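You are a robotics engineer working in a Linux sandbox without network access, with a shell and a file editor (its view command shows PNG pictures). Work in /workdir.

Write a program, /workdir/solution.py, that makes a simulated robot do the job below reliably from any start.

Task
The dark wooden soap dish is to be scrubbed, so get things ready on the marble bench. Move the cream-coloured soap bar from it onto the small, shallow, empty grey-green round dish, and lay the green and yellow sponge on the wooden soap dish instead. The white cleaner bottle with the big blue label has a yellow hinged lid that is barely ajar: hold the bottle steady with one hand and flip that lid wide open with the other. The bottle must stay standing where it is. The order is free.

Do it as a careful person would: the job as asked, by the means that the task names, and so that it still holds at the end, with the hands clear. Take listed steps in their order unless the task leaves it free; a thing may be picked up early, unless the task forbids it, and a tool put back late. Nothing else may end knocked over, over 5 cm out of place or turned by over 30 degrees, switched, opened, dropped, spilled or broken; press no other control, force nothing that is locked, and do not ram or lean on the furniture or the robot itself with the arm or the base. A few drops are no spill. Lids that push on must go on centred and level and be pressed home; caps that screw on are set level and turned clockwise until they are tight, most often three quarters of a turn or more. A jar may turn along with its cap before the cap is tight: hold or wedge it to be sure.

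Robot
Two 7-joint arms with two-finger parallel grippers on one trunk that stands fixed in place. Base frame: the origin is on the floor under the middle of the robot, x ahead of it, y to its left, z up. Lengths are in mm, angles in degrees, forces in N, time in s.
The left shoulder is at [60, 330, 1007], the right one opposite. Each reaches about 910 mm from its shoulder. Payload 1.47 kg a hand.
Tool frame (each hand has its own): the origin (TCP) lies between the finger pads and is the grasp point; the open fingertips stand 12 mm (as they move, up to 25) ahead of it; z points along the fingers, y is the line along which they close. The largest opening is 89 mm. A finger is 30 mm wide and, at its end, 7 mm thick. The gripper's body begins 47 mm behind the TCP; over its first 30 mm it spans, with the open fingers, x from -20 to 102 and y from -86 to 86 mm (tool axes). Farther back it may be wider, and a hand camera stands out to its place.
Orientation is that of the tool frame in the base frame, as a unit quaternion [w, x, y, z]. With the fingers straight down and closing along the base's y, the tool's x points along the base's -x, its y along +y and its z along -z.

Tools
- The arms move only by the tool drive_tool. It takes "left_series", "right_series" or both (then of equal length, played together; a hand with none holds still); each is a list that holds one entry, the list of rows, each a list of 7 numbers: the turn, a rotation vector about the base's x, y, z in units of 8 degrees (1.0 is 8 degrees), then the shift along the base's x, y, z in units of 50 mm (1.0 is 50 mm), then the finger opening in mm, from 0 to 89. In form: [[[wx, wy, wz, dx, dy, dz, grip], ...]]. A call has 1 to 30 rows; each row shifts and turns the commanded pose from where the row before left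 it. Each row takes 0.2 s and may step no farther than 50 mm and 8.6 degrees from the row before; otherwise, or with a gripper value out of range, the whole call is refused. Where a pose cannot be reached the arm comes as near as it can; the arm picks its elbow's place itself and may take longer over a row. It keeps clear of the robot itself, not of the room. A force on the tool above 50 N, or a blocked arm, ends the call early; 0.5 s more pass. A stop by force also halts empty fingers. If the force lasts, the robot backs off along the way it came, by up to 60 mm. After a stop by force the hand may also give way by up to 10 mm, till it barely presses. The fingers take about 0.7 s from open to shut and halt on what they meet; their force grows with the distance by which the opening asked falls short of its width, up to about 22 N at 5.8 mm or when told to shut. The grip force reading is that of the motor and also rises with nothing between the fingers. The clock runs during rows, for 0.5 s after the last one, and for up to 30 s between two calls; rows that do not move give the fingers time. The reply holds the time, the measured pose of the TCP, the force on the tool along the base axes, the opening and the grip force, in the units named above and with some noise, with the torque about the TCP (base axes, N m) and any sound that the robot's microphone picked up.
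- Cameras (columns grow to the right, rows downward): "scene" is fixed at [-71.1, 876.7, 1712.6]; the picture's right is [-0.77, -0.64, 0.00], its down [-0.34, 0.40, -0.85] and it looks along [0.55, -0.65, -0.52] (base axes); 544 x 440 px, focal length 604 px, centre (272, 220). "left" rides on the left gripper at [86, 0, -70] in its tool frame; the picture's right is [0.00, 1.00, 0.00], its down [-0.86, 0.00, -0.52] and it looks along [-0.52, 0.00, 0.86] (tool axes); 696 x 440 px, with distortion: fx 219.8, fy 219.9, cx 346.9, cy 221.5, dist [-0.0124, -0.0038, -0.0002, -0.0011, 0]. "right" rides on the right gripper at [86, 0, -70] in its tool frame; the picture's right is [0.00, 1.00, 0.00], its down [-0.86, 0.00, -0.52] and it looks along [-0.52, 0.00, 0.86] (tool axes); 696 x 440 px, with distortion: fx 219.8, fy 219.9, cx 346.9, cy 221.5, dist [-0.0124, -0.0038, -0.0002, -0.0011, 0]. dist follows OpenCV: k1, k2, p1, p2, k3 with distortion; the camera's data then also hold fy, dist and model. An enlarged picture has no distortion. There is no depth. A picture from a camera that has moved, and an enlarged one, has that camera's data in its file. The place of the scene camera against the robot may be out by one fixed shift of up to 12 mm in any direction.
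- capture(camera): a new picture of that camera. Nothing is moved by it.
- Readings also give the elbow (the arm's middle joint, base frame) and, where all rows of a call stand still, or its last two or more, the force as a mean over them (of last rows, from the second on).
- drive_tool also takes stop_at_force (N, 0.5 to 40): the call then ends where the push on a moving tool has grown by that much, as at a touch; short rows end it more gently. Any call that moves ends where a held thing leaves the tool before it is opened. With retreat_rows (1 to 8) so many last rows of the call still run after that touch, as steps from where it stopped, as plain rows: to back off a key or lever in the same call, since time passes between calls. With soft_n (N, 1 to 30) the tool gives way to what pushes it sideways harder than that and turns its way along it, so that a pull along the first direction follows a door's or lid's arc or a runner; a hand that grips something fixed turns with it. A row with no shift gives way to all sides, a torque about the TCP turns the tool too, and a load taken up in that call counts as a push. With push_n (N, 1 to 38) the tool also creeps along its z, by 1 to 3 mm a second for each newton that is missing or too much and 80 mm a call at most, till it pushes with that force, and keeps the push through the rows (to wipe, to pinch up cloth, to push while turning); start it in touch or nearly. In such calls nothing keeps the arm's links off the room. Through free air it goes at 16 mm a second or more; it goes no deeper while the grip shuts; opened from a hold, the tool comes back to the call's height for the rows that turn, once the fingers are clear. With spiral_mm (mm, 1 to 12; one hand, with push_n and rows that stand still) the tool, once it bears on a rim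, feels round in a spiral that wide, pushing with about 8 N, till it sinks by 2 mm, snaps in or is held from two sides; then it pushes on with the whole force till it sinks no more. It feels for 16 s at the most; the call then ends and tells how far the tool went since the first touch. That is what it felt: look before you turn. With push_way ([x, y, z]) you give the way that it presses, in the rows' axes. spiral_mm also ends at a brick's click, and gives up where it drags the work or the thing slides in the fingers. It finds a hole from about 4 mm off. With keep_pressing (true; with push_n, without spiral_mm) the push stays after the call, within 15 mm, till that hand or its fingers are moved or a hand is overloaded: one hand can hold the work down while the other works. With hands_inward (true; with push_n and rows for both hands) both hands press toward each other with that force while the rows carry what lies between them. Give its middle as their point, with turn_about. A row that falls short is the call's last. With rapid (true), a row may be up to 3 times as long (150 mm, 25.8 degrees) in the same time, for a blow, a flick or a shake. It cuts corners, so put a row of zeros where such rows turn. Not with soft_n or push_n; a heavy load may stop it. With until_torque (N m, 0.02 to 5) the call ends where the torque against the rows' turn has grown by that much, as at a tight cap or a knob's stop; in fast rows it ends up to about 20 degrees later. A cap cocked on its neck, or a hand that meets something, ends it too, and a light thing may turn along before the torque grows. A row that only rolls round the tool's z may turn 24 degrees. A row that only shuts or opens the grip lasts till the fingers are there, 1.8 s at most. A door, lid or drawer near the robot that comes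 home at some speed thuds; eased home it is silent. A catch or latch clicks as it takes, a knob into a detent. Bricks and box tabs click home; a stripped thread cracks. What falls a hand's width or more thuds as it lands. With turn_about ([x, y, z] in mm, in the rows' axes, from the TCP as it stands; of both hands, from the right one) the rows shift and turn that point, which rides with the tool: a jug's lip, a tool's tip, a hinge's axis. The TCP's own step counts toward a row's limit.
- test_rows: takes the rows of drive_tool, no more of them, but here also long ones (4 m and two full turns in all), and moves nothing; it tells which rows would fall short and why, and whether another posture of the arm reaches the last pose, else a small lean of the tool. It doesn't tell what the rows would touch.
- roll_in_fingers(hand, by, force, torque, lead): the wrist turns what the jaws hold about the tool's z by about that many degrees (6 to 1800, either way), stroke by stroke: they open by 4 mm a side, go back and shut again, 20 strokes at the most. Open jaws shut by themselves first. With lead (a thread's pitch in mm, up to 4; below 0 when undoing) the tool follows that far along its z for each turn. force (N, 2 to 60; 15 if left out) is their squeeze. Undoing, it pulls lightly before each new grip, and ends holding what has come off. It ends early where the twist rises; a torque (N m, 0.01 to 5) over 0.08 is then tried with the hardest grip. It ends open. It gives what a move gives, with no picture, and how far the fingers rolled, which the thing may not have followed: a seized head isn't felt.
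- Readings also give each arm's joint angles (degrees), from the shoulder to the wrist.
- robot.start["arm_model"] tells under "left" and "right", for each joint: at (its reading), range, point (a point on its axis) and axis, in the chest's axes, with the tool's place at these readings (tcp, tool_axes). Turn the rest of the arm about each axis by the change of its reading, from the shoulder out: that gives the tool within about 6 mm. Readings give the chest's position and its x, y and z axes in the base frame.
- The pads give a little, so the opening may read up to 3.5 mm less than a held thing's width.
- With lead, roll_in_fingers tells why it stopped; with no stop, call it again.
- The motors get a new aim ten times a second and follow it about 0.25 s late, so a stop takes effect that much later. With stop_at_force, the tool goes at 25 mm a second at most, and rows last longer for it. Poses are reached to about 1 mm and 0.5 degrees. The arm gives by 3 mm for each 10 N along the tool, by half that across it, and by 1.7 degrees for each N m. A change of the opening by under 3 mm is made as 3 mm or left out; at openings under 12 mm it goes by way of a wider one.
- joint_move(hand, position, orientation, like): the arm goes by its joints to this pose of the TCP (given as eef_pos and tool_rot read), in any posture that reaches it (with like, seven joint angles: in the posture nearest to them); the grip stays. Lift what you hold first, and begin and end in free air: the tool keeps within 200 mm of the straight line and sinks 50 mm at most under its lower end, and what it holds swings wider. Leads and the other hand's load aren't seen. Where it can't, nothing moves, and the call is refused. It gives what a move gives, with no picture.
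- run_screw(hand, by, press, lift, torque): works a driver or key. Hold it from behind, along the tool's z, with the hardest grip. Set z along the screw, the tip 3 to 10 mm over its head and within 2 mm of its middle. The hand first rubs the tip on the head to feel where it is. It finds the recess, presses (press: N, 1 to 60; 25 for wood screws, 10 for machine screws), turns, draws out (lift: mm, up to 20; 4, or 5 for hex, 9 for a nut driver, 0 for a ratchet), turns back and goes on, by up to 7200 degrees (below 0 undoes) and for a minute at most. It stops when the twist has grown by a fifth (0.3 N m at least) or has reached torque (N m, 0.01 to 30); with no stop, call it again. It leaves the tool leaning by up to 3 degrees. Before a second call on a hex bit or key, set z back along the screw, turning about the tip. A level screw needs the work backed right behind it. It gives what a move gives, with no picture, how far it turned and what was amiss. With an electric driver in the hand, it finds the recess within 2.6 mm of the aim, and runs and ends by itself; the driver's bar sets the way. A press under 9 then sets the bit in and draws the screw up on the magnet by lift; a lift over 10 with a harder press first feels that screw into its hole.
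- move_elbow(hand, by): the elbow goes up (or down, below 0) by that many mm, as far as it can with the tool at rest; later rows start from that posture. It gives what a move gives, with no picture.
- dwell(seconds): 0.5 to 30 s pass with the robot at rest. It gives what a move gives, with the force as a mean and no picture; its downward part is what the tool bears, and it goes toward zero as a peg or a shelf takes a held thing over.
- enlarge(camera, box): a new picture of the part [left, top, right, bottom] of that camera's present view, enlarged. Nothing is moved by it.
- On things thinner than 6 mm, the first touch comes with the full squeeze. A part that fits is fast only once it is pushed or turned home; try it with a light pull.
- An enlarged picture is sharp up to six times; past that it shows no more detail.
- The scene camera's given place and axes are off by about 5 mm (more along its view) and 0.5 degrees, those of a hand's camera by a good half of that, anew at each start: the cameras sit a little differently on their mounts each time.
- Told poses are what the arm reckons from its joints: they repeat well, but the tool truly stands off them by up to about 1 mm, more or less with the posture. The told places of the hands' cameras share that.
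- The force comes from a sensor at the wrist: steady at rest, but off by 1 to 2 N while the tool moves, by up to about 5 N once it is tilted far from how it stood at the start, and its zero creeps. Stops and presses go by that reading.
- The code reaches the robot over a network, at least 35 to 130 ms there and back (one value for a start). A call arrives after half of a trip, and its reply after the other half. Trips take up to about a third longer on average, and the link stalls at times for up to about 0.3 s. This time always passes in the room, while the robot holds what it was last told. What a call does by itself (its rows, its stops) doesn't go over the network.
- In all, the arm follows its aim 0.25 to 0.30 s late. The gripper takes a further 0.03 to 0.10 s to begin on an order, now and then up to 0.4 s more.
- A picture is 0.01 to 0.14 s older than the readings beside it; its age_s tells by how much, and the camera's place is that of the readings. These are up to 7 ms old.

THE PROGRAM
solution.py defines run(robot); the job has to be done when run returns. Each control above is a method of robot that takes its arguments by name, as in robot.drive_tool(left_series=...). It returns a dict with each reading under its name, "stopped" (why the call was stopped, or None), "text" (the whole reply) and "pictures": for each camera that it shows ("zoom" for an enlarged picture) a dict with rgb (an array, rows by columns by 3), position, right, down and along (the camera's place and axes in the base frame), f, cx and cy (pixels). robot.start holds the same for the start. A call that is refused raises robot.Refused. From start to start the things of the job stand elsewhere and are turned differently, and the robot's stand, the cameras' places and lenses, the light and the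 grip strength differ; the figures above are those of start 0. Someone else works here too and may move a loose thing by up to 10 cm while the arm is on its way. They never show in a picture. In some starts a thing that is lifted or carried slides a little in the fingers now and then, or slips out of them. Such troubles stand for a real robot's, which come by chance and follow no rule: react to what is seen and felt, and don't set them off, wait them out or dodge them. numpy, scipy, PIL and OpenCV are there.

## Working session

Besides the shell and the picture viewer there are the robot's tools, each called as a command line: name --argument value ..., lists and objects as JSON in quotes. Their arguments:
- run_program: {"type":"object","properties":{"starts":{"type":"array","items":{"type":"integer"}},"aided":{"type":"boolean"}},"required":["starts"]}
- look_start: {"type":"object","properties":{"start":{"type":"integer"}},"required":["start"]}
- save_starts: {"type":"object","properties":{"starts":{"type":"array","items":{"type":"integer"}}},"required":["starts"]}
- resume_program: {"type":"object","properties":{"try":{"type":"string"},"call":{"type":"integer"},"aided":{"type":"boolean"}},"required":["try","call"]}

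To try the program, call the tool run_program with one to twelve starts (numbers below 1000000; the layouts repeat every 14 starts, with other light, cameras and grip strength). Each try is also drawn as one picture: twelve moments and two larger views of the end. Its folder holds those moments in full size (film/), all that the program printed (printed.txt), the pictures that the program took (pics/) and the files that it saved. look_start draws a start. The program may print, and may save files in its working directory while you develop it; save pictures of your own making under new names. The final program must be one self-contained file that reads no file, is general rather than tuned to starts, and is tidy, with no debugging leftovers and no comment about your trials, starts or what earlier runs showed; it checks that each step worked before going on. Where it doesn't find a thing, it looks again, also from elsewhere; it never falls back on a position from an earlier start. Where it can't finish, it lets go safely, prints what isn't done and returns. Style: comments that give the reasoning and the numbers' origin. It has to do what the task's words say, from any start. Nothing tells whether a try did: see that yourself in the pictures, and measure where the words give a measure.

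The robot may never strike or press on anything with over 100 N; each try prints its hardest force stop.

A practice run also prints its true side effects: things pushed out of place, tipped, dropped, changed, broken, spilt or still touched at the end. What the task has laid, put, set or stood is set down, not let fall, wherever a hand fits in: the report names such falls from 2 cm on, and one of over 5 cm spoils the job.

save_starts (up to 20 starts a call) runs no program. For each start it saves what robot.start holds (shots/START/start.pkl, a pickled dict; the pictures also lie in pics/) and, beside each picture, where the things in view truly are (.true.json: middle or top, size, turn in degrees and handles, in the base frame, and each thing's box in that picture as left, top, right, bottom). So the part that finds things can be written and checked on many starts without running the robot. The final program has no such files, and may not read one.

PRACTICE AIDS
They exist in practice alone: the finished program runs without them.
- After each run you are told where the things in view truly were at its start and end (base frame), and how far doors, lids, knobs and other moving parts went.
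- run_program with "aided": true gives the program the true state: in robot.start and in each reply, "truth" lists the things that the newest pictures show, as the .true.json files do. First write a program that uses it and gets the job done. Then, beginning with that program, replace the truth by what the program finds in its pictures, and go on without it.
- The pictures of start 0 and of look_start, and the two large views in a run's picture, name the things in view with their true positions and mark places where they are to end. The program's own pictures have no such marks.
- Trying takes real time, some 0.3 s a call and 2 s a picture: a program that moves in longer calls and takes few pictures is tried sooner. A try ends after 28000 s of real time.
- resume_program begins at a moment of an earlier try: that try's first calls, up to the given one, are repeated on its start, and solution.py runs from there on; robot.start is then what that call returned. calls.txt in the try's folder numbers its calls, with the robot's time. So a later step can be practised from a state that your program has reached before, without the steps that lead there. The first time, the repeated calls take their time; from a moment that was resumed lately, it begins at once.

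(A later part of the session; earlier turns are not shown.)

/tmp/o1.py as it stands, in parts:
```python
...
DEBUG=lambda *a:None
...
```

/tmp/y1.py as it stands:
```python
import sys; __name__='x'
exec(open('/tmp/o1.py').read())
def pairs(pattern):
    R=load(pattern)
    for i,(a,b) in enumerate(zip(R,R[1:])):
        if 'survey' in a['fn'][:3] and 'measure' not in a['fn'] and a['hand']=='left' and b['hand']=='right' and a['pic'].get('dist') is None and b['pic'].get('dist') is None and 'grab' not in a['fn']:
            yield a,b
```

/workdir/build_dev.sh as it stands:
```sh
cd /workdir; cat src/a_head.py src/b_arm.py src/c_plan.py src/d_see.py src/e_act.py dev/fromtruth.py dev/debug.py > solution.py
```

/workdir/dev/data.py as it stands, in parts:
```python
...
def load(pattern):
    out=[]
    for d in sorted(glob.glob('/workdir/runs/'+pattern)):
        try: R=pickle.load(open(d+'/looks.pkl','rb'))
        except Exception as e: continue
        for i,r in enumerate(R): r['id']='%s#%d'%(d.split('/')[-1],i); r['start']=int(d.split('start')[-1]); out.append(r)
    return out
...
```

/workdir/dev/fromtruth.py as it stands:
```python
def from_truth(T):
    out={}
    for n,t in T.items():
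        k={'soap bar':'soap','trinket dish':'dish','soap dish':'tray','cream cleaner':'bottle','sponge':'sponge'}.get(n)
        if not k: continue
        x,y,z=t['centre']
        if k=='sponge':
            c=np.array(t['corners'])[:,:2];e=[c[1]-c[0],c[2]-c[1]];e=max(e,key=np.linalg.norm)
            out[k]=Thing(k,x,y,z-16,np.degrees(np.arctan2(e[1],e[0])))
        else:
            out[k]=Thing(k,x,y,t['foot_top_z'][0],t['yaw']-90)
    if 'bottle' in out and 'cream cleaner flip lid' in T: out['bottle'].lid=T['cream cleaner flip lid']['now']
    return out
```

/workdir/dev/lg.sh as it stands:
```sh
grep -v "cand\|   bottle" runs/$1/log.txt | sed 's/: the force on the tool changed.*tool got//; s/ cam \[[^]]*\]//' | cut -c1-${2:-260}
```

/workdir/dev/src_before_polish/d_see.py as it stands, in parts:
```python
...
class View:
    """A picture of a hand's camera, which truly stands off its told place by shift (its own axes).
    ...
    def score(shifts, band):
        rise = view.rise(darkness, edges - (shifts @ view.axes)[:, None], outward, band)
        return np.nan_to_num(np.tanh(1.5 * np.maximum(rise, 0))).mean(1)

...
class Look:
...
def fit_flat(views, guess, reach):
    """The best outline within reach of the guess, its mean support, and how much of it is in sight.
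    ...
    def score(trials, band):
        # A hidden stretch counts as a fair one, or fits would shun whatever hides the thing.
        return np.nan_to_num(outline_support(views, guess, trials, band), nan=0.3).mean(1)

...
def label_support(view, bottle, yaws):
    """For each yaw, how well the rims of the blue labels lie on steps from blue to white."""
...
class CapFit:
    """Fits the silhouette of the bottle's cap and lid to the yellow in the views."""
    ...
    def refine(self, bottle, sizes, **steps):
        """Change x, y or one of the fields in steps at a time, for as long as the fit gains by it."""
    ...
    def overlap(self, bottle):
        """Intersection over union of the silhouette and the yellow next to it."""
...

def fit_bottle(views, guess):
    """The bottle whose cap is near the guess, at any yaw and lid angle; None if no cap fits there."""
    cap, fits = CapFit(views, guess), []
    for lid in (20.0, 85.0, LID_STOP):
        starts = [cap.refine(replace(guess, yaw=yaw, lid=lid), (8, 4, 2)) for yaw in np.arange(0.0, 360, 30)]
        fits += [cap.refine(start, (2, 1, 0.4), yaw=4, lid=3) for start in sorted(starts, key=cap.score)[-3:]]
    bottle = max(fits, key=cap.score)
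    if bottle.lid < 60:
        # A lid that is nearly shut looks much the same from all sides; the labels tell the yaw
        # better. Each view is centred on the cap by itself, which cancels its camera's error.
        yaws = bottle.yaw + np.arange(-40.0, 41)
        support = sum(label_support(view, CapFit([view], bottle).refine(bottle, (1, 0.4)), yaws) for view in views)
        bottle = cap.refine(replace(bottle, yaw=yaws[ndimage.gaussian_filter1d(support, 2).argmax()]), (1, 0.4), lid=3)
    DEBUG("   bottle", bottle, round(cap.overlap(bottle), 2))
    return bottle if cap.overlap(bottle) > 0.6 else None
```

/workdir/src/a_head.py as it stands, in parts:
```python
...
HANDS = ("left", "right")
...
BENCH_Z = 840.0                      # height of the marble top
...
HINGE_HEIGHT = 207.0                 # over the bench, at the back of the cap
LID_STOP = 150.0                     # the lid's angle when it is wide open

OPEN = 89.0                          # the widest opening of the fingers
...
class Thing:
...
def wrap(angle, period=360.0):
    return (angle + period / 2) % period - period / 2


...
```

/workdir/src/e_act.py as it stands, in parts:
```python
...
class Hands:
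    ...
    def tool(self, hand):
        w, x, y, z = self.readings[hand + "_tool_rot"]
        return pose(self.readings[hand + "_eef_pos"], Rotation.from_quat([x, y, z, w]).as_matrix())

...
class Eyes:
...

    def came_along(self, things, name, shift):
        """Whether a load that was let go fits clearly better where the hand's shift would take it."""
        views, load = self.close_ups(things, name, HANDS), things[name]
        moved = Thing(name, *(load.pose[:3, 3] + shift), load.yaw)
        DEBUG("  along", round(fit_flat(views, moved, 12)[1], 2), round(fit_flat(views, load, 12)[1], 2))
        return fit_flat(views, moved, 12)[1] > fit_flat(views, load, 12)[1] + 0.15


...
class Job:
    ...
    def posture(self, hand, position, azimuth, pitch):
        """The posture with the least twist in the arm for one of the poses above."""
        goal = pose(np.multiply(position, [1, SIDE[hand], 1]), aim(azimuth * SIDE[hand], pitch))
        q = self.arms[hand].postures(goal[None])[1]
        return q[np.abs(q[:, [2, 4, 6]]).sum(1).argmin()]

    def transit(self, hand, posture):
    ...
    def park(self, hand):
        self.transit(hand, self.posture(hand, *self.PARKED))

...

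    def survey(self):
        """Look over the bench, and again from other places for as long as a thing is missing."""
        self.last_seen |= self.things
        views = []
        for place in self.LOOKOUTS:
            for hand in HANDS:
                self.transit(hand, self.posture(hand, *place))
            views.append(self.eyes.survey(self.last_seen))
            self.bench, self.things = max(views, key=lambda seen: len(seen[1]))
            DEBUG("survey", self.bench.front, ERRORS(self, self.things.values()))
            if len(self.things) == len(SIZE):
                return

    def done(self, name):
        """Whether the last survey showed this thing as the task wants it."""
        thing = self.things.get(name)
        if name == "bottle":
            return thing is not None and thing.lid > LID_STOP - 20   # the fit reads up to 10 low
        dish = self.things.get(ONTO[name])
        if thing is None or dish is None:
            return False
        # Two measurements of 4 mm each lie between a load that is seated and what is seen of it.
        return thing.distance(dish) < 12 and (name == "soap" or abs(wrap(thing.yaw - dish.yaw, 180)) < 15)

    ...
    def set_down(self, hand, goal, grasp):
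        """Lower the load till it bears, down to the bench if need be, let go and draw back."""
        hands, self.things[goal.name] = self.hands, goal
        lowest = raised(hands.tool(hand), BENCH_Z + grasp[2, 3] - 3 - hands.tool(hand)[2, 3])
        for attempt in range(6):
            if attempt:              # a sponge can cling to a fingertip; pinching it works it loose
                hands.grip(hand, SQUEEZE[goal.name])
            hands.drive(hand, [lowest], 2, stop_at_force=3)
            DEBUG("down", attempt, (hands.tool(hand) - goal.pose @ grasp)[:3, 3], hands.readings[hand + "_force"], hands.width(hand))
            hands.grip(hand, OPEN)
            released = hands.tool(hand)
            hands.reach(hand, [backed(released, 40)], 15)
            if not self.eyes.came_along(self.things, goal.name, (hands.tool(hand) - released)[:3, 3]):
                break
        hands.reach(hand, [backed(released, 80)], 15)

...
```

```bash
cd /workdir && python - <<'E'
import re
p='src/d_see.py'; s=open(p).read()
old=s[s.index('def fit_bottle(views, guess):'):]
new='''def bottle_yaw(views, bottle):
    """The yaw of a bottle whose lid is nearly shut, and so looks much the same from all sides.

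    The labels' rims give the angle, and the lid's slope tells the front from the back. Each view
    is centred on the cap by itself, which cancels its camera's error.
    """
    caps, found = [CapFit([view], bottle) for view in views], []
    for start in np.arange(0.0, 360, 30):
        centred = [cap.refine(replace(bottle, yaw=start, lid=AJAR), (4, 2, 1, 0.4)) for cap in caps]
        yaws = start + np.arange(-20.0, 21)
        labels = ndimage.gaussian_filter1d(sum(label_support(*pair, yaws) for pair in zip(views, centred)), 2)
        yaw = yaws[labels.argmax()]
        lids = sum(cap.score(cap.refine(replace(fit, yaw=yaw), (1, 0.4))) for cap, fit in zip(caps, centred))
        found.append((labels.max() + lids / 10, yaw))    # the weight gives both about the same range
    return max(found)[1]


def fit_bottle(views, guess):
    """The bottle whose cap is near the guess, at any yaw and lid angle; None if no cap fits there."""
    cap, fits = CapFit(views, guess), []
    for lid in (AJAR, 85.0, LID_STOP):
        starts = [cap.refine(replace(guess, yaw=yaw, lid=lid), (8, 4, 2)) for yaw in np.arange(0.0, 360, 30)]
        fits += [cap.refine(start, (2, 1, 0.4), yaw=4, lid=3) for start in sorted(starts, key=cap.score)[-3:]]
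    bottle = max(fits, key=cap.score)
    if bottle.lid < 60:
        bottle = cap.refine(replace(bottle, yaw=bottle_yaw(views, bottle)), (4, 2, 1, 0.4), lid=3)
    DEBUG("   bottle", bottle, round(cap.overlap(bottle), 2))
    return bottle if cap.overlap(bottle) > 0.6 else None
'''
s=s.replace(old,new); open(p,'w').write(s)
p='src/a_head.py'; s=open(p).read()
s=s.replace('''LID_STOP = 150.0                     # the lid's angle when it is wide open
''','''AJAR, LID_STOP = 20.0, 150.0         # the lid's angle when it is barely ajar and wide open
''')
open(p,'w').write(s)
E
cat dev/offline.py; cat > /tmp/y5.py <<'E'
exec(open('/tmp/y1.py').read())
import time
DS=pickle.load(open('/tmp/bottle_pairs.pkl','rb'))
tilt=float(sys.argv[1]); part=int(sys.argv[2]); nper=int(sys.argv[3])
rng=np.random.default_rng(part+int(tilt*10)); seen={}; rows=[]
for i,(a,b,T) in enumerate(DS):
    T=Thing(**T); key=(a['start'],T.lid>40)
    seen[key]=seen.get(key,0)+1
    if seen[key]>nper or a['start']%2!=part: continue
    views=[View(r['pic'],r['shift']) for r in (a,b)]
    for v in views:
        v.axes=v.axes@Rotation.from_rotvec(np.radians(rng.normal(size=3)*tilt/1.4)).as_matrix()
    t0=time.time()
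    g=Thing('bottle',T.x+rng.normal()*4,T.y+rng.normal()*4,BENCH_Z,0.0)
    f=fit_bottle(views,g); dt=time.time()-t0
    if f is None: print(a['start'],'NONE lid',T.lid); continue
    e=(f.x-T.x,f.y-T.y,wrap(f.yaw-T.yaw),f.lid-T.lid,T.lid,dt); rows.append(e)
    if np.hypot(*e[:2])>7+5*tilt or abs(e[2])>(6 if T.lid<40 else 15) or abs(e[3])>14: print(a['start'],np.round(e,1))
R=np.array(rows)
for m in (R[:,4]<40,R[:,4]>40): print(m.sum(),'mean',R[m].mean(0).round(1),'sd',R[m].std(0).round(1),'min',R[m].min(0).round(1),'max',R[m].max(0).round(1))
E
export OMP_NUM_THREADS=1 OPENBLAS_NUM_THREADS=1; (timeout 560 python /tmp/y5.py 0 0 3 > /tmp/y5a.txt 2>&1 &  timeout 560 python /tmp/y5.py 0 1 3 > /tmp/y5b.txt 2>&1; wait); cat /tmp/y5a.txt /tmp/y5b.txt
```

```text
import sys,pickle,time
sys.path.insert(0,'/workdir')
exec(''.join(open('/workdir/src/'+f).read() for f in ('a_head.py','b_arm.py','c_plan.py')))
from tru import truth
np.set_printoptions(precision=1,suppress=True,linewidth=200)
exec(open('/workdir/dev/fromtruth.py').read())
def desc(P):
    z=P[:3,2]; return 'az %.0f pitch %.0f cam %s'%(np.degrees(np.arctan2(z[1],z[0])),np.degrees(np.arcsin(-z[2])),P[:3,0].round(1))
78 mean [-0.6 -0.1  0.2  1.8 20.   0.7] sd [1.1 1.2 1.5 2.6 0.  0.1] min [-2.7 -2.6 -4.  -4.2 20.   0.6] max [ 3.   1.9  2.   6.8 20.   0.9]
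14 mean [ -0.2   0.4  -0.2  -4.  149.4   0.5] sd [1.2 1.3 0.8 2.9 1.3 0.1] min [ -2.2  -1.8  -2.   -9.8 145.2   0.4] max [  2.4   2.1   1.   -0.2 150.    0.6]
90 mean [ 0.3  0.2 -0.4  1.  20.   0.7] sd [1.3 1.1 1.  3.3 0.  0.1] min [ -2.6  -2.1  -3.  -10.2  20.    0.6] max [ 2.9  2.2  1.   9.2 20.   0.9]
19 mean [  0.5   0.5   0.2  -2.6 149.8   0.5] sd [1.  0.9 1.  2.2 0.6 0.1] min [ -1.6  -1.2  -1.4  -7.8 147.4   0.4] max [  3.1   2.    2.    0.1 150.    0.6]
```

```bash
cd /workdir && export OMP_NUM_THREADS=1 OPENBLAS_NUM_THREADS=1; for t in 0.5 1.0; do echo tilt $t; (timeout 280 python /tmp/y5.py $t 0 4 > /tmp/y5a.txt 2>&1 &  timeout 280 python /tmp/y5.py $t 1 4 > /tmp/y5b.txt 2>&1; wait); cat /tmp/y5a.txt /tmp/y5b.txt; done
```

```text
tilt 0.5
18 [  8.2   6.2   1.  -18.  150.    0.6]
9052 [ -2.    5.5  -2.  -24.  150.    0.5]
58 [-9.5 -1.  -1.  -1.8 20.   0.8]
74 [  0.1  -3.5   2.  -16.8  20.    0.8]
98 [-1.3  1.9 -1.  14.4 20.   0.8]
100 mean [-0.8 -0.1  0.1  1.  20.   0.8] sd [2.8 2.6 1.8 6.  0.  0.1] min [ -9.5  -7.   -4.  -16.8  20.    0.6] max [ 6.8  7.1  4.  14.4 20.   1. ]
14 mean [ -0.2   0.5  -0.7  -6.3 149.4   0.5] sd [3.2 2.9 2.1 8.1 1.3 0.1] min [ -7.4  -3.   -7.4 -24.  145.2   0.4] max [  8.2   6.2   1.    4.2 150.    0.6]
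1 [ -2.   -1.9   1.  -15.8 150.    0.5]
19 [ -7.    6.8   2.   -3.  150.    0.6]
21 [  1.5  -3.4   3.  -18.  150.    0.5]
25 [-0.7 -2.2 -7.  12.  20.   0.8]
15 [  2.2   1.3   0.  -15.6  20.    0.8]
15 [ -0.2  -0.2   1.  -26.  150.    0.5]
27 [ 0.8  2.3 -3.  17.4 20.   0.8]
4037 [-2.1  1.6  0.  19.8 20.   0.8]
6043 [  7.4   0.5   1.  -19.2  20.    0.8]
8049 [-2.5  3.6  2.  18.2 20.   0.7]
75 [  0.3  -0.7   2.  -15.   20.    0.9]
81 [-1.3  0.2 -7.  -4.8 20.   0.8]
107 [  6.3  -5.2  -1.  -19.2  20.    0.8]
112 mean [ 0.2  0.2 -0.3  1.  20.   0.8] sd [2.9 2.2 1.7 7.4 0.  0.1] min [ -8.7  -5.2  -7.  -19.2  20.    0.6] max [ 7.4  5.5  6.  19.8 20.   1. ]
22 mean [  0.5   0.    0.1  -4.3 149.9   0.5] sd [3.  2.9 1.7 7.5 0.5 0. ] min [ -7.   -6.4  -3.4 -26.  147.4   0.5] max [  5.1   6.8   3.    4.2 150.    0.7]
tilt 1.0
16 [  0.3  -4.4   0.  -19.2  20.    0.9]
18 [  5.9  -5.3   0.  -19.2  20.    0.8]
22 [  2.2  -2.5  -2.  -19.2  20.    0.8]
22 [-2.3 13.6  1.   6.  20.   1. ]
22 [  8.9  10.1  -3.  -37.5 149.5   0.6]
24 [-11.1   5.8   1.    5.   20.    0.9]
24 [  6.8   4.1   2.  -15.   20.    0.8]
26 [  1.9   4.4  -1.  -19.8  20.    0.9]
1028 [-9.  14.   0.   4.8 20.   1. ]
1028 [-12.7   1.8  -2.    0.   20.    0.9]
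3034 [  1.8  -2.7   1.  -16.2  20.    0.9]
3034 [ -2.2  -0.7   0.  -15.2 150.    0.5]
5040 [-0.3  9.9 -4.  16.2 20.   0.9]
5040 [  8.    1.8   1.  -19.2  20.    0.8]
5040 [-2.  -2.3 -1.  16.2 20.   0.9]
42 [ -6.5  -0.7  -4.  -18.   20.    0.8]
58 [  0.6   0.5   0.  -19.2  20.    0.7]
58 [  5.8  -2.6  -1.  -19.2  20.    0.7]
60 [-12.3  -4.1   1.   -4.2  20.    0.8]
64 [ -4.2   2.5  -3.  -19.8  20.    0.9]
68 [-11.5   6.2  -1.   12.   20.    0.9]
70 [  5.6   3.9   0.  -19.2  20.    0.8]
72 [  5.3  -1.4  -3.  -19.2  20.    0.8]
72 [-15.   -3.5   0.   -3.6  20.    0.7]
74 [  3.    3.5  -6.  -18.   20.    0.8]
74 [ -0.4  -7.3   1.  -19.2  20.    0.9]
76 [  1.6  -8.9   3.  -18.   20.    0.9]
76 [  8.1   8.    1.  -19.2  20.    0.8]
78 [-8.3  0.2  3.  17.  20.   0.8]
82 [  1.3  12.8  -1.  -10.2  20.    0.8]
82 [-13.7   4.3   1.   12.   20.    0.8]
98 [  2.6   0.7  -4.  -19.2  20.    0.8]
98 [ -2.9  -0.8  -1.  -15.   20.    0.8]
100 mean [-1.   0.7 -0.3 -2.5 20.   0.8] sd [ 5.5  4.9  2.  10.2  0.   0.1] min [-15.   -8.9  -6.  -19.8  20.    0.7] max [ 8.2 14.   3.  17.  20.   1. ]
14 mean [ -1.4  -1.4   0.4  -1.6 149.4   0.5] sd [ 5.6  4.3  2.  11.8  1.3  0. ] min [ -9.7  -6.6  -3.  -37.5 145.2   0.4] max [  9.9  10.1   4.8   7.8 150.    0.6]
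19 [ 7.8  7.2  7.   5.  20.   0.9]
19 [-1.7 -0.3 -4.  31.2 20.   0.8]
21 [ 6.1 10.6  1.   6.  20.   0.8]
21 [ -7.    0.5  -3.  -34.8 150.    0.5]
23 [ 10.9 -15.3   1.  -19.2  20.    0.8]
10055 [ 0.   0.1 -2.  18.8 20.   0.9]
10055 [ 3.3  4.  -4.  15.6 20.   0.9]
15 [  3.5   2.6   0.  -19.2  20.    0.8]
2031 [ -2.7  -7.6   5.  -18.   20.    0.7]
2031 [12.9 -4.6  3.  -4.8 20.   0.8]
2031 [ 10.5  -3.6   3.  -19.2  20.    0.7]
27 [12.5 -1.8  2.   1.8 20.   0.8]
27 [  3.    5.4  -2.  -19.2  20.    0.8]
4037 [-0.9  8.8 -1.  22.8 20.   0.9]
6043 [-1.2  4.  -3.  25.2 20.   0.9]
6043 [  9.7   0.6  -1.  -18.   20.    0.8]
6043 [ -2.5 -15.2  -0.6   4.2 150.    0.5]
8049 [-0.1 -2.6 -3.  18.  20.   0.9]
39 [  0.4  -6.5   2.  -18.   20.    0.6]
39 [-5.5 -1.6  0.  36.  20.   0.9]
57 [ -2.9  -2.3   2.  -19.2  20.    0.7]
59 [  2.5  -5.1  -2.  -19.2  20.    0.8]
59 [  4.7  -6.9  -1.  -19.2  20.    0.8]
67 [ -2.3   7.4  -2.  -15.   20.    0.8]
71 [  6.2   0.7   2.  -18.   20.    0.8]
73 [ 5.9  3.8 -7.  16.2 20.   0.8]
73 [  2.9 -10.6   0.   18.8  20.    0.8]
75 [  9.3  -0.    3.  -18.   20.    0.8]
77 [ -8.8 -14.6   2.    1.2  20.    0.9]
81 [-6.  -0.5  0.  36.2 20.   0.9]
81 [ -7.6   8.8  -8.  -19.2  20.    0.8]
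83 [ -2.1   2.2  -4.  -16.8  20.    0.7]
83 [  6.9   5.6  -1.  -14.2  20.    0.7]
107 [ -7.1  -2.6  -2.  -18.   20.    0.8]
107 [  6.6   3.9   5.  -19.2  20.    0.8]
112 mean [ 0.5  0.3 -0.1 -0.7 20.   0.8] sd [ 5.3  5.3  2.5 11.9  0.   0.1] min [-10.1 -15.3  -8.  -19.2  20.    0.6] max [12.9 11.7  7.  36.2 20.   1.1]
22 mean [  0.5   0.3  -0.1  -2.3 149.9   0.5] sd [4.2 4.7 3.6 8.9 0.5 0. ] min [ -7.  -15.2  -5.  -34.8 147.4   0.5] max [  8.2   8.3  14.    6.8 150.    0.6]
```

```bash
cd /workdir && python - <<'E'
p='src/d_see.py'; s=open(p).read()
old=s[s.index('def bottle_yaw(views, bottle):'):]
new='''def fit_bottle(views, guess):
    """The bottle whose cap is near the guess, at any yaw and lid angle; None if no cap fits there."""
    cap, singly, fits = CapFit(views, guess), [CapFit([view], guess) for view in views], []

    def centred(bottle, sizes=(2, 1, 0.4)):
        """The bottle centred on the cap in each view by itself, which cancels that camera's error."""
        return [each.refine(bottle, sizes) for each in singly]

    def likeness(bottle):
        return sum(each.score(fit) for each, fit in zip(singly, centred(bottle)))

    for lid in (AJAR, 85.0, LID_STOP):
        starts = [cap.refine(replace(guess, yaw=yaw, lid=lid), (8, 4, 2)) for yaw in np.arange(0.0, 360, 30)]
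        fits += [cap.refine(start, (2, 1, 0.4), yaw=4, lid=3) for start in sorted(starts, key=cap.score)[-3:]]
    bottle = max(fits, key=likeness)
    if bottle.lid < 60:
        # A lid that is nearly shut looks much the same from all sides. The labels' rims give the
        # yaw, and the lid's slope, weighted to about their range, helps to tell front from back.
        found = []
        for start in np.arange(0.0, 360, 30):
            places, yaws = centred(replace(bottle, yaw=start, lid=AJAR)), start + np.arange(-20.0, 21)
            labels = ndimage.gaussian_filter1d(sum(label_support(*pair, yaws) for pair in zip(views, places)), 2)
            turned = replace(bottle, yaw=yaws[labels.argmax()], lid=AJAR)
            found.append((labels.max() + likeness(turned) / 10, turned.yaw))
        bottle = replace(bottle, yaw=max(found)[1])
    bottle = max((replace(bottle, lid=lid) for lid in np.arange(0, LID_STOP + 1, 5)), key=likeness)
    bottle = cap.refine(bottle, (4, 2, 1, 0.4))
    DEBUG("   bottle", bottle, round(cap.overlap(bottle), 2))
    return bottle if cap.overlap(bottle) > 0.6 else None
'''
s=s.replace(old,new); open(p,'w').write(s)
E
export OMP_NUM_THREADS=1 OPENBLAS_NUM_THREADS=1; for t in 0 1.0; do echo tilt $t; (timeout 280 python /tmp/y5.py $t 0 4 > /tmp/y5a.txt 2>&1 &  timeout 280 python /tmp/y5.py $t 1 4 > /tmp/y5b.txt 2>&1; wait); cat /tmp/y5a.txt /tmp/y5b.txt; done
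```

```text
tilt 0
100 mean [-0.4 -0.1  0.1  0.  20.   1.3] sd [1.  1.3 1.4 0.5 0.  0.1] min [-2.5 -2.8 -4.   0.  20.   1.1] max [ 2.9  2.4  2.   5.  20.   1.5]
14 mean [ -0.1   0.5   0.2  -1.6 149.4   1. ] sd [1.3 1.3 0.6 2.2 1.3 0.1] min [ -2.2  -1.5  -1.   -5.  145.2   0.9] max [  2.9   2.1   1.    0.  150.    1.1]
112 mean [ 0.3  0.2 -0.3  0.  20.   1.3] sd [1.2 1.1 1.  0.  0.  0.1] min [-2.2 -2.2 -2.   0.  20.   1.1] max [ 2.8  2.8  1.   0.  20.   1.6]
22 mean [  0.7   0.4   0.2  -1.  149.9   1. ] sd [0.6 1.1 0.8 2.  0.5 0.1] min [ -0.2  -1.5  -1.   -5.  147.4   0.9] max [  2.6   2.9   1.4   0.1 150.    1.2]
tilt 1.0
22 [-1.7 14.   2.   0.  20.   1.5]
24 [-11.1   5.8   1.    0.   20.    1.3]
1028 [-9.  14.   0.   0.  20.   1.7]
1028 [-12.3   1.2  -2.    0.   20.    1.6]
60 [-12.3  -4.1   1.    0.   20.    1.5]
68 [-9.3  8.6 -1.   0.  20.   1.5]
72 [-16.   -4.1   0.    0.   20.    1.5]
82 [ 1.3 12.8 -1.   0.  20.   1.7]
82 [-13.3   4.3   0.    0.   20.    1.7]
100 mean [-1.1  0.5 -0.2  0.6 20.   1.5] sd [5.3 5.3 1.9 2.1 0.  0.2] min [-16.   -9.4  -6.   -5.   20.    1.1] max [ 8.9 14.   3.   5.  20.   2. ]
14 mean [ -1.6  -2.2   0.6  -0.5 149.4   1.1] sd [4.9 3.6 1.3 2.2 1.3 0.1] min [-10.7  -8.6  -1.   -5.  145.2   1. ] max [  9.5   5.2   3.    4.8 150.    1.2]
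19 [ 7.2  6.8  8.   0.  20.   1.6]
21 [ 5.9 10.6  1.   0.  20.   1.3]
23 [ 10.1 -16.5   1.   -5.   20.    1.7]
2031 [12.3 -4.2  3.   5.  20.   1.7]
27 [12.5 -1.6  1.   0.  20.   1.9]
4037 [  8.6   9.9  -1.    0.  150.    1.3]
6043 [ -2.9 -15.6  -0.6   0.  150.    1.2]
8049 [-1.5 12.3 -3.   5.  20.   1.5]
73 [ 5.9  2.8 -7.   5.  20.   1.4]
77 [ -8.6 -14.6   2.    0.   20.    1.6]
81 [-8.   9.2  0.  -5.  20.   1.7]
101 [-0.4 12.4 -2.   0.  20.   1.8]
112 mean [ 0.4  0.1 -0.1  0.2 20.   1.5] sd [5.3 5.7 2.4 2.  0.  0.2] min [ -9.4 -16.5  -7.   -5.   20.    1.2] max [12.5 12.4  8.   5.  20.   1.9]
22 mean [  0.3  -0.1   0.1  -0.5 149.9   1.2] sd [4.6 5.2 1.1 1.5 0.5 0.1] min [ -7.9 -15.6  -2.   -5.  147.4   1. ] max [  8.6   9.9   1.6   0.1 150.    1.3]
```

```bash
cd /workdir && python - <<'E'
p='src/e_act.py'; s=open(p).read()
def rep(a,b):
    global s
    assert s.count(a)==1,(a,s.count(a)); s=s.replace(a,b)
rep('''    def came_along(self, things, name, shift):
        """Whether a load that was let go fits clearly better where the hand's shift would take it."""
''','''    def came_along(self, things, name, shift):
        """How much better a load that was let go fits where the hand's shift would have taken it."""
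''')
rep('''        return fit_flat(views, moved, 12)[1] > fit_flat(views, load, 12)[1] + 0.15
''','''        return fit_flat(views, moved, 12)[1] - fit_flat(views, load, 12)[1]
''')
rep('''            if not self.eyes.came_along(self.things, goal.name, (hands.tool(hand) - released)[:3, 3]):
                break
''','''            # It takes clear evidence to count a load as clinging, and then again to count it as free.
            shift = (hands.tool(hand) - released)[:3, 3]
            if self.eyes.came_along(self.things, goal.name, shift) < (-0.1 if attempt else 0.15):
                break
''')
rep('''        for place in self.LOOKOUTS:
            for hand in HANDS:
                self.transit(hand, self.posture(hand, *place))
            views.append''','''        for place in self.LOOKOUTS:
            self.look_out(place)
            views.append''')
rep('''    def survey(self):
''','''    def look_out(self, place):
        """Both hands go to the lookout, first the lower one, which has been at work."""
        first, second = sorted(HANDS, key=lambda hand: self.hands.tool(hand)[2, 3])
        try:
            self.transit(first, self.posture(first, *place))
        except Retry:                # the other arm may be in its way
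            self.park(second)
            self.transit(first, self.posture(first, *place))
        self.transit(second, self.posture(second, *place))

    def survey(self):
''')
rep('''thing.lid > LID_STOP - 20   # the fit reads up to 10 low''','''thing.lid > LID_STOP - 12   # two of the fit's steps of 5''')
open(p,'w').write(s)
E
sh build_dev.sh; python -c "import solution"
```

```text
(no output)
```

run_program --starts '[57,75,76,77,85,86,88]' --aided true

```text
start 57: the program ran to its end; ended at 241 s after 154 calls; force stops 0; side effects: none; picture: runs/033_start57/film.png
truly, at the start (base frame, mm): soap bar middle [680.0, -200.0, 862.0], turned 0.0 degrees; trinket dish middle [817.0, -279.0, 850.0], turned -10.0 degrees; sponge middle [671.0, 310.0, 856.0]; soap dish middle [680.0, -200.0, 845.0], turned 0.0 degrees; cream cleaner middle [702.0, 47.0, 943.0], turned -85.0 degrees; cream cleaner flip lid middle [704.0, 47.0, 1057.0], turned to 20.0 degrees (shut 0.0, open 150.0)
truly, at the end (base frame, mm): soap bar middle [817.0, -280.0, 877.0], turned -59.0 degrees; trinket dish middle [817.0, -279.0, 850.0], turned -10.0 degrees; sponge middle [680.0, -200.0, 861.0]; soap dish middle [680.0, -200.0, 845.0], turned 0.0 degrees; cream cleaner middle [702.0, 47.0, 943.0], turned -85.0 degrees; cream cleaner flip lid middle [741.0, 51.0, 1054.0], turned to 150.0 degrees (shut 0.0, open 150.0)
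truly, parts that move: cream cleaner flip lid turns from 0 (shut) to 150 (open) degrees: 20 at the start, 19.9 to 150 on the way, 150 at the end; brush button slides from 0 (shut) to 2 (open) mm: -0 at the start, -0 to -0 on the way, -0 at the end; dial turns from 0 (shut) to 355 (open) degrees: 0 at the start, 0 to 0 on the way, 0 at the end; top middle drawer slides from 0 (shut) to 380 (open) mm: 0 at the start, 0 to 0 on the way, 0 at the end; top right drawer slides from 0 (shut) to 380 (open) mm: 0 at the start, 0 to 0 on the way, 0 at the end; lighter trigger slides from 0 (shut) to 5 (open) mm: -0 at the start, -0 to -0 on the way, -0 at the end; top left drawer slides from 0 (shut) to 380 (open) mm: 0 at the start, 0 to 0 on the way, 0 at the end; second middle drawer slides from 0 (shut) to 380 (open) mm: 0 at the start, 0 to 0 on the way, 0 at the end
Done: the soap and the sponge are in place and the lid is wide open.

start 75: the program ran to its end; ended at 236 s after 173 calls; force stops 0; side effects: none; picture: runs/033_start75/film.png
truly, at the start (base frame, mm): soap bar middle [630.0, -200.0, 862.0], turned 0.0 degrees; trinket dish middle [819.0, -274.0, 850.0], turned 119.0 degrees; sponge middle [598.0, 82.0, 856.0]; soap dish middle [630.0, -200.0, 845.0], turned 0.0 degrees; cream cleaner middle [695.0, -80.0, 943.0], turned 71.0 degrees; cream cleaner flip lid middle [693.0, -79.0, 1057.0], turned to 20.0 degrees (shut 0.0, open 150.0)
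truly, at the end (base frame, mm): soap bar middle [820.0, -274.0, 877.0], turned -61.0 degrees; trinket dish middle [819.0, -274.0, 850.0], turned 119.0 degrees; sponge middle [630.0, -197.0, 863.0]; soap dish middle [630.0, -200.0, 845.0], turned 0.0 degrees; cream cleaner middle [692.0, -78.0, 943.0], turned 71.0 degrees; cream cleaner flip lid middle [654.0, -65.0, 1054.0], turned to 150.0 degrees (shut 0.0, open 150.0)
truly, parts that move: cream cleaner flip lid turns from 0 (shut) to 150 (open) degrees: 20 at the start, 19.9 to 150 on the way, 150 at the end; lighter trigger slides from 0 (shut) to 5 (open) mm: -0 at the start, -0 to -0 on the way, -0 at the end; dial turns from 0 (shut) to 355 (open) degrees: 0 at the start, 0 to 0 on the way, 0 at the end; brush button slides from 0 (shut) to 2 (open) mm: -0 at the start, -0 to -0 on the way, -0 at the end; top middle drawer slides from 0 (shut) to 380 (open) mm: 0 at the start, 0 to 0 on the way, 0 at the end; top right drawer slides from 0 (shut) to 380 (open) mm: 0 at the start, 0 to 0 on the way, 0 at the end; steamer switch slides from 0 (shut) to 12 (open) mm: 0 at the start, 0 to 0 on the way, 0 at the end; top left drawer slides from 0 (shut) to 380 (open) mm: 0 at the start, 0 to 0 on the way, 0 at the end
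Looking again: the dish has been moved
Done: the soap and the sponge are in place and the lid is wide open.

start 76: the program ran to its end; ended at 173 s after 135 calls; force stops 0; side effects: none; picture: runs/033_start76/film.png
truly, at the start (base frame, mm): soap bar middle [630.0, 0.0, 862.0], turned 0.0 degrees; trinket dish middle [779.0, -80.0, 850.0], turned 175.0 degrees; sponge middle [600.0, 246.0, 856.0]; soap dish middle [630.0, 0.0, 845.0], turned 0.0 degrees; cream cleaner middle [680.0, 149.0, 943.0], turned -83.0 degrees; cream cleaner flip lid middle [682.0, 149.0, 1057.0], turned to 20.0 degrees (shut 0.0, open 150.0)
truly, at the end (base frame, mm): soap bar middle [782.0, -81.0, 877.0], turned -31.0 degrees; trinket dish middle [779.0, -80.0, 850.0], turned 175.0 degrees; sponge middle [633.0, 1.0, 861.0]; soap dish middle [630.0, 0.0, 845.0], turned 0.0 degrees; cream cleaner middle [687.0, 149.0, 943.0], turned -82.0 degrees; cream cleaner flip lid middle [727.0, 154.0, 1054.0], turned to 150.0 degrees (shut 0.0, open 150.0)
truly, parts that move: cream cleaner flip lid turns from 0 (shut) to 150 (open) degrees: 20 at the start, 19.9 to 150 on the way, 150 at the end; dial turns from 0 (shut) to 355 (open) degrees: 0 at the start, 0 to 0 on the way, 0 at the end; brush button slides from 0 (shut) to 2 (open) mm: -0 at the start, -0 to -0 on the way, -0 at the end; top right drawer slides from 0 (shut) to 380 (open) mm: 0 at the start, 0 to 0 on the way, 0 at the end; top middle drawer slides from 0 (shut) to 380 (open) mm: 0 at the start, 0 to 0 on the way, 0 at the end; steamer switch slides from 0 (shut) to 12 (open) mm: 0 at the start, 0 to 0 on the way, 0 at the end; second middle drawer slides from 0 (shut) to 380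 (open) mm: 0 at the start, 0 to 0 on the way, 0 at the end; lighter trigger slides from 0 (shut) to 5 (open) mm: -0 at the start, -0 to -0 on the way, -0 at the end
Done: the soap and the sponge are in place and the lid is wide open.

start 77: the program ran to its end; ended at 173 s after 132 calls; force stops 0; side effects: none; picture: runs/033_start77/film.png
truly, at the start (base frame, mm): soap bar middle [630.0, -200.0, 862.0], turned 0.0 degrees; trinket dish middle [761.0, -261.0, 850.0], turned 84.0 degrees; sponge middle [584.0, 247.0, 856.0]; soap dish middle [630.0, -200.0, 845.0], turned 0.0 degrees; cream cleaner middle [771.0, 13.0, 943.0], turned -64.0 degrees; cream cleaner flip lid middle [773.0, 14.0, 1057.0], turned to 20.0 degrees (shut 0.0, open 150.0)
truly, at the end (base frame, mm): soap bar middle [764.0, -260.0, 877.0], turned -60.0 degrees; trinket dish middle [761.0, -261.0, 850.0], turned 84.0 degrees; sponge middle [633.0, -199.0, 861.0]; soap dish middle [630.0, -200.0, 845.0], turned 0.0 degrees; cream cleaner middle [772.0, 13.0, 943.0], turned -64.0 degrees; cream cleaner flip lid middle [807.0, 31.0, 1054.0], turned to 150.0 degrees (shut 0.0, open 150.0)
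truly, parts that move: cream cleaner flip lid turns from 0 (shut) to 150 (open) degrees: 20 at the start, 19.9 to 150 on the way, 150 at the end; lighter trigger slides from 0 (shut) to 5 (open) mm: -0 at the start, -0 to -0 on the way, -0 at the end; dial turns from 0 (shut) to 355 (open) degrees: 0 at the start, 0 to 0 on the way, 0 at the end; brush button slides from 0 (shut) to 2 (open) mm: -0 at the start, -0 to -0 on the way, -0 at the end; top middle drawer slides from 0 (shut) to 380 (open) mm: 0 at the start, 0 to 0 on the way, 0 at the end; top right drawer slides from 0 (shut) to 380 (open) mm: 0 at the start, 0 to 0 on the way, 0 at the end; top left drawer slides from 0 (shut) to 380 (open) mm: 0 at the start, 0 to 0 on the way, 0 at the end
Done: the soap and the sponge are in place and the lid is wide open.

start 85: the program ran to its end; ended at 258 s after 188 calls; force stops 0; side effects: none; picture: runs/033_start85/film.png
truly, at the start (base frame, mm): soap bar middle [680.0, -200.0, 862.0], turned 0.0 degrees; trinket dish middle [817.0, -279.0, 850.0], turned -10.0 degrees; sponge middle [671.0, 310.0, 856.0]; soap dish middle [680.0, -200.0, 845.0], turned 0.0 degrees; cream cleaner middle [702.0, 47.0, 943.0], turned -85.0 degrees; cream cleaner flip lid middle [704.0, 47.0, 1057.0], turned to 20.0 degrees (shut 0.0, open 150.0)
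truly, at the end (base frame, mm): soap bar middle [819.0, -279.0, 877.0], turned -85.0 degrees; trinket dish middle [817.0, -279.0, 850.0], turned -10.0 degrees; sponge middle [683.0, -200.0, 861.0]; soap dish middle [680.0, -200.0, 845.0], turned 0.0 degrees; cream cleaner middle [704.0, 48.0, 943.0], turned -84.0 degrees; cream cleaner flip lid middle [742.0, 52.0, 1055.0], turned to 146.5 degrees (shut 0.0, open 150.0)
truly, parts that move: cream cleaner flip lid turns from 0 (shut) to 150 (open) degrees: 20 at the start, 19.9 to 146.5 on the way, 146.5 at the end; dial turns from 0 (shut) to 355 (open) degrees: 0 at the start, 0 to 0 on the way, 0 at the end; brush button slides from 0 (shut) to 2 (open) mm: -0 at the start, -0 to -0 on the way, -0 at the end; top middle drawer slides from 0 (shut) to 380 (open) mm: 0 at the start, 0 to 0 on the way, 0 at the end; top right drawer slides from 0 (shut) to 380 (open) mm: 0 at the start, 0 to 0 on the way, 0 at the end; steamer switch slides from 0 (shut) to 12 (open) mm: 0 at the start, 0 to 0 on the way, 0 at the end; lighter trigger slides from 0 (shut) to 5 (open) mm: -0 at the start, -0 to -0 on the way, -0 at the end; top left drawer slides from 0 (shut) to 380 (open) mm: 0 at the start, 0 to 0 on the way, 0 at the end
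Done: the soap and the sponge are in place and the lid is wide open.

start 86: the program ran to its end; ended at 173 s after 127 calls; force stops 0; side effects: none; picture: runs/033_start86/film.png
truly, at the start (base frame, mm): soap bar middle [630.0, -150.0, 862.0], turned 0.0 degrees; trinket dish middle [790.0, -220.0, 850.0], turned 61.0 degrees; sponge middle [564.0, 215.0, 856.0]; soap dish middle [630.0, -150.0, 845.0], turned 0.0 degrees; cream cleaner middle [759.0, 141.0, 943.0], turned -74.0 degrees; cream cleaner flip lid middle [761.0, 142.0, 1057.0], turned to 20.0 degrees (shut 0.0, open 150.0)
truly, at the end (base frame, mm): soap bar middle [793.0, -221.0, 877.0], turned 48.0 degrees; trinket dish middle [790.0, -220.0, 850.0], turned 61.0 degrees; sponge middle [632.0, -146.0, 863.0]; soap dish middle [630.0, -150.0, 845.0], turned 0.0 degrees; cream cleaner middle [760.0, 139.0, 943.0], turned -75.0 degrees; cream cleaner flip lid middle [798.0, 149.0, 1054.0], turned to 150.0 degrees (shut 0.0, open 150.0)
truly, parts that move: cream cleaner flip lid turns from 0 (shut) to 150 (open) degrees: 20 at the start, 19.9 to 150 on the way, 150 at the end; dial turns from 0 (shut) to 355 (open) degrees: 0 at the start, 0 to 0 on the way, 0 at the end; brush button slides from 0 (shut) to 2 (open) mm: -0 at the start, -0 to -0 on the way, -0 at the end; top middle drawer slides from 0 (shut) to 380 (open) mm: 0 at the start, 0 to 0 on the way, 0 at the end; top right drawer slides from 0 (shut) to 380 (open) mm: 0 at the start, 0 to 0 on the way, 0 at the end; lighter trigger slides from 0 (shut) to 5 (open) mm: -0 at the start, -0 to -0 on the way, -0 at the end; top left drawer slides from 0 (shut) to 380 (open) mm: 0 at the start, 0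 to 0 on the way, 0 at the end; second middle drawer slides from 0 (shut) to 380 (open) mm: 0 at the start, 0 to 0 on the way, 0 at the end
Done: the soap and the sponge are in place and the lid is wide open.

start 88: the program ran to its end; ended at 236 s after 157 calls; force stops 0; side effects: none; picture: runs/033_start88/film.png
truly, at the start (base frame, mm): soap bar middle [630.0, -200.0, 862.0], turned 0.0 degrees; trinket dish middle [760.0, -220.0, 850.0], turned 0.0 degrees; sponge middle [799.0, 246.0, 856.0]; soap dish middle [630.0, -200.0, 845.0], turned 0.0 degrees; cream cleaner middle [568.0, 111.0, 943.0], turned -9.0 degrees; cream cleaner flip lid middle [568.0, 113.0, 1057.0], turned to 20.0 degrees (shut 0.0, open 150.0)
truly, at the end (base frame, mm): soap bar middle [763.0, -222.0, 877.0], turned -28.0 degrees; trinket dish middle [760.0, -220.0, 850.0], turned 0.0 degrees; sponge middle [632.0, -202.0, 863.0]; soap dish middle [630.0, -200.0, 845.0], turned 0.0 degrees; cream cleaner middle [568.0, 111.0, 943.0], turned -9.0 degrees; cream cleaner flip lid middle [574.0, 150.0, 1054.0], turned to 150.0 degrees (shut 0.0, open 150.0)
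truly, parts that move: cream cleaner flip lid turns from 0 (shut) to 150 (open) degrees: 20 at the start, 19.9 to 150 on the way, 150 at the end; dial turns from 0 (shut) to 355 (open) degrees: 0 at the start, 0 to 0 on the way, 0 at the end; brush button slides from 0 (shut) to 2 (open) mm: -0 at the start, -0 to -0 on the way, -0 at the end; top middle drawer slides from 0 (shut) to 380 (open) mm: 0 at the start, 0 to 0 on the way, 0 at the end; top right drawer slides from 0 (shut) to 380 (open) mm: 0 at the start, 0 to 0 on the way, 0 at the end; lighter trigger slides from 0 (shut) to 5 (open) mm: -0 at the start, -0 to -0 on the way, -0 at the end; top left drawer slides from 0 (shut) to 380 (open) mm: 0 at the start, 0 to 0 on the way, 0 at the end; second middle drawer slides from 0 (shut) to 380 (open) mm: 0 at the start, 0 to 0 on the way, 0 at the end
Done: the soap and the sponge are in place and the lid is wide open.
```

```bash
cd /workdir && sh dev/lg.sh runs/033_start75 260 | head -70; echo; sh dev/lg.sh runs/033_start76 260
```

```text
grep: runs/runs/033_start75/log.txt: No such file or directory
grep: runs/runs/033_start76/log.txt: No such file or directory
```

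```bash
cd /workdir && cat dev/lg.sh; sh dev/lg.sh 033_start75 260 | head -60; echo; sh dev/lg.sh 033_start76 260 | tail -22
```

```text
grep -v "cand\|   bottle" runs/$1/log.txt | sed 's/: the force on the tool changed.*tool got//; s/ cam \[[^]]*\]//' | cut -c1-${2:-260}
    6 calibrate left [ 5.  -1.4  4.3] 0.7
    7 calibrate left [ 4.8 -1.2  4.5] 0.88
   14 calibrate right [-1.6  1.1 -2.1] 0.88
   21   covered tray(627 -198 840 y-91) tray(628 -194 840 y-91) 0.6 0.5 moved 4.0
   21 survey 518.0 bottle(694 -80 840 y-20 lid20)[-1.0 -0.4 0 y-1 lid20] sponge(598 84 840 y-20)[-0.5 1.5 0 y-0] soap(626 -198 845 y-90)[-3.5 2.0 0 y-0] dish(820 -274 840 y0)[1.5 0.0 0 y0] tray(627 -198 840 y-91)[-3.0 1.5 0 y-1]
   21 plan soap right 1.2 soap(820 -274 860 y-162) az 90 pitch 50 y [0.0, 1.0, 0.0] 33 [[626.0, -198.0, 918.0], [708.0, -247.0, 918.0], [791.0, -281.0, 918.0], [820.0, -274.0, 918.0]]
   35   check ('right',) soap(630 -198 845 y-90)[0.0 1.5 0 y0] 0.99 1.0 moved 3.5
   39   check ('right',) soap(630 -199 845 y-90)[0.5 1.0 0 y-0] 0.95 1.0 moved 0.7
   44 gripped 68.1 27.9
   45    carry 0 68.1 28.3 [0.1, 0.1, -2.4]
   47    carry 1 68.1 27.5 [0.0, 0.4, -2.1]
   49    carry 2 68.1 27.7 [-0.2, 0.5, -2.2]
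   49   dish dish(822 -274 840 y0)[3.5 0.5 0 y0] 0.38 0.33 moved 2.1
   57 stopped right stopped in row 23 (right hand)
   57 down 0 [-0.3  0.   1. ] [0.1, 0.0, -1.6] 68.1
   60   along 0.39 0.59
   62 RETRY the dish has been moved
   75   covered tray(627 -198 840 y-91) tray(628 -201 840 y-90) 0.79 0.71 moved 2.5
   75 survey 518.0 bottle(693 -81 840 y-20 lid20)[-2.0 -0.8 0 y-1 lid20] sponge(597 83 840 y-20)[-1.0 1.0 0 y0] soap(626 -198 845 y-91)[-4.5 1.0 0 y-1] dish(820 -274 840 y0)[1.0 0.0 0 y0] tray(627 -198 840 y-91)[-3.0 1.5 0 y-1]
   75 plan soap right 1.2 soap(820 -274 860 y-152) az 89 pitch 50 y [0.0, 1.0, 0.0] 33 [[626.0, -198.0, 918.0], [691.0, -223.0, 918.0], [756.0, -249.0, 918.0], [820.0, -274.0, 918.0]]
   90   check ('right',) soap(631 -198 845 y-90)[0.0 1.0 0 y0] 0.99 1.0 moved 4.5
   94   check ('right',) soap(632 -198 845 y-90)[0.5 0.5 0 y-0] 0.97 1.0 moved 0.7
   98 gripped 68.1 27.8
  100    carry 0 68.1 27.8 [0.0, 0.2, -2.4]
  102    carry 1 68.1 28.0 [0.0, 0.0, -2.1]
  103    carry 2 68.1 28.0 [-0.4, 0.2, -2.3]
  103   dish dish(820 -274 840 y0)[1.0 0.5 0 y0] 0.58 0.75 moved 0.5
  105    carry 3 68.1 27.6 [-0.1, 0.2, -2.2]
  105   dish dish(814 -279 840 y0)[-4.5 -5.0 0 y0] 0.95 0.12 moved 7.4
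  109 stopped right stopped in row 15 (right hand)
  109 down 0 [0.4 0.3 0.2] [0.0, 0.2, 0.1] 68.1
  111   along 0.43 0.59
  121   covered dish(820 -274 840 y0) dish(818 -275 840 y0) 0.73 0.21 moved 1.8
  121 survey 518.0 bottle(693 -80 840 y-20 lid20)[-2.2 0.0 0 y-1 lid20] sponge(597 84 840 y-20)[-1.0 1.5 0 y-0] soap(820 -276 860 y28)[-0.5 -2.5 0 y-0] dish(820 -274 840 y0)[1.0 0.0 0 y0] tray(628 -198 840 y90)[-1.5 2.0 0 y-0]
  121 plan sponge right 3.6 sponge(628 -198 845 y-90) az -20 pitch 90 y [0.0, -1.0, 0.0] 32 [[597.0, 84.0, 902.0], [549.0, -13.0, 902.0], [563.0, -122.0, 902.0], [628.0, -198.0, 902.0]]
  134   check ('right',) sponge(598 82 840 y-20)[0.5 -0.5 0 y0] 0.99 1.0 moved 2.5
  139   check ('right',) sponge(599 82 840 y-20)[1.0 -0.5 0 y-0] 0.97 1.0 moved 0.5
  144 gripped 44.4 8.0
  145    carry 0 44.1 7.3 [-0.2, 0.0, -0.4]
  147    carry 1 44.1 7.1 [0.1, 0.0, -0.5]
  149    carry 2 44.1 7.4 [-0.1, 0.3, -0.3]
  149   dish tray(628 -200 840 y87)[-1.5 0.0 0 y-3] 0.69 0.88 moved 2.0
  151    carry 3 44.1 6.6 [-0.1, 0.0, -0.5]
  151   dish tray(625 -195 840 y90)[-5.0 5.0 0 y-0] 0.8 0.71 moved 4.6
  155 stopped right stopped in row 13 (right hand)
  155 down 0 [1.1 0.4 5.9] [-0.1, -0.1, 1.5] 44.4
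  158   along 0.34 0.67
  166   covered dish(820 -274 840 y0) dish(818 -275 840 y0) 0.7 0.21 moved 1.8
  166   covered tray(628 -198 840 y90) tray(628 -202 840 y90) 0.71 0.62 moved 3.5
  166 survey 518.0 bottle(694 -81 840 y-20 lid20)[-1.0 -1.0 0 y-1 lid20] sponge(627 -197 845 y-90)[-3.0 0.0 -2 y0] soap(819 -276 860 y28)[-1.0 -1.5 0 y-2] dish(820 -274 840 y0)[1.0 0.0 0 y0] tray(628 -198 840 y90)[-1.5 2.0 0 y-0]
  166 hold right 5.2 az 90 pitch -0 [ -0. -12. 125.] flip az -60 pitch -0 cam [-0.8 -0.4 -0.4]
  180   check ('left', 'right') bottle(688 -74 840 y-20 lid18)[-7.4 5.8 0 y-1 lid20] 0.79 1.0 moved 9.3
  184   check ('left', 'right') bottle(688 -75 840 y-20 lid18)[-7.0 5.0 0 y-1 lid20] 0.79 1.0 moved 0.9
  189 held 46.8 22.3 [1.5, -1.3, -0.1]
  197   !! moved cream cleaner [695.0, -80.0, 943.0] [689.0, -77.0, 943.0]
  197   check ('left',) bottle(686 -74 840 y-20 lid22)[-3.4 2.6 0 y-1 lid20] 0.94 1.0 moved 2.5
  197   felt bottle(689 -76 840 y-20 lid22)[-0.4 1.5 0 y-1 lid20]
  208 flipped [1.0, -1.8, 3.4]
  232   covered dish(820 -274 840 y0) dish(825 -274 840 y0) 0.82 0.17 moved 5.0
  232   covered tray(628 -198 840 y90) tray(628 -194 840 y90) 0.67 0.96 moved 3.5

   87    carry 1 44.5 6.5 [0.0, 0.3, 0.3]
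   89    carry 2 44.5 6.7 [-0.1, 0.3, 0.1]
   89   dish tray(634 4 840 y-90)[4.0 4.0 0 y-0] 0.72 1.67 moved 5.4
   91    carry 3 44.5 6.3 [0.0, 0.2, 0.0]
   91   dish tray(634 4 840 y-90)[3.5 3.5 0 y0] 0.95 0.75 moved 4.7
   94 stopped left stopped in row 13 (left hand)
   94 down 0 [ 1.2 -1.   5.6] [-0.3, 0.4, 1.8] 44.9
   97   along 0.53 0.67
  105   covered dish(782 -82 840 y0) dish(782 -83 840 y0) 0.73 0.42 moved 1.6
  105   covered tray(632 -1 840 y-90) tray(633 -2 840 y-90) 0.84 0.71 moved 1.1
  105 survey 520.0 bottle(680 148 840 y188 lid20)[0.0 -0.6 0 y1 lid20] sponge(634 -0 845 y89)[0.5 -1.5 0 y0] soap(784 -82 860 y59)[1.5 -0.5 0 y0] dish(782 -82 840 y0)[3.0 -1.5 0 y0] tray(632 -1 840 y-90)[2.0 -1.0 0 y-0]
  105 hold left 2.7 az 90 pitch -0 [ -0. -12.  90.] flip az -135 pitch 23 cam [-0.6  0.8 -0.3]
  122   check ('left', 'right') bottle(684 159 840 y188 lid14)[4.4 10.4 0 y1 lid20] 0.8 1.0 moved 11.8
  124   check ('left', 'right') bottle(684 160 840 y188 lid21)[4.4 11.4 0 y1 lid20] 0.86 1.0 moved 1.0
  131 held 45.2 20.2 [1.5, -2.0, -0.4]
  136   !! moved cream cleaner [680.0, 149.0, 943.0] [687.0, 149.0, 943.0]
  136   check ('right',) bottle(689 148 840 y188 lid20)[1.8 -0.6 0 y0 lid20] 0.89 1.0 moved 12.8
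  136   felt bottle(687 148 840 y188 lid20)[-0.5 -0.9 0 y0 lid20]
  146 flipped [-0.5, -0.4, 1.2]
  170   covered dish(782 -82 840 y0) dish(782 -82 840 y0) 0.76 0.38 moved 1.0
  170   covered tray(632 -1 840 y-90) tray(633 -1 840 y-90) 0.86 0.75 moved 1.0
  170 survey 520.0 bottle(692 153 840 y188 lid150)[4.6 4.2 0 y0 lid150] sponge(634 -0 845 y-91)[1.0 -1.5 0 y1] soap(784 -82 860 y59)[1.5 -0.5 0 y0] dish(782 -82 840 y0)[3.0 -1.5 0 y0] tray(632 -1 840 y-90)[2.0 -1.0 0 y-0]
```

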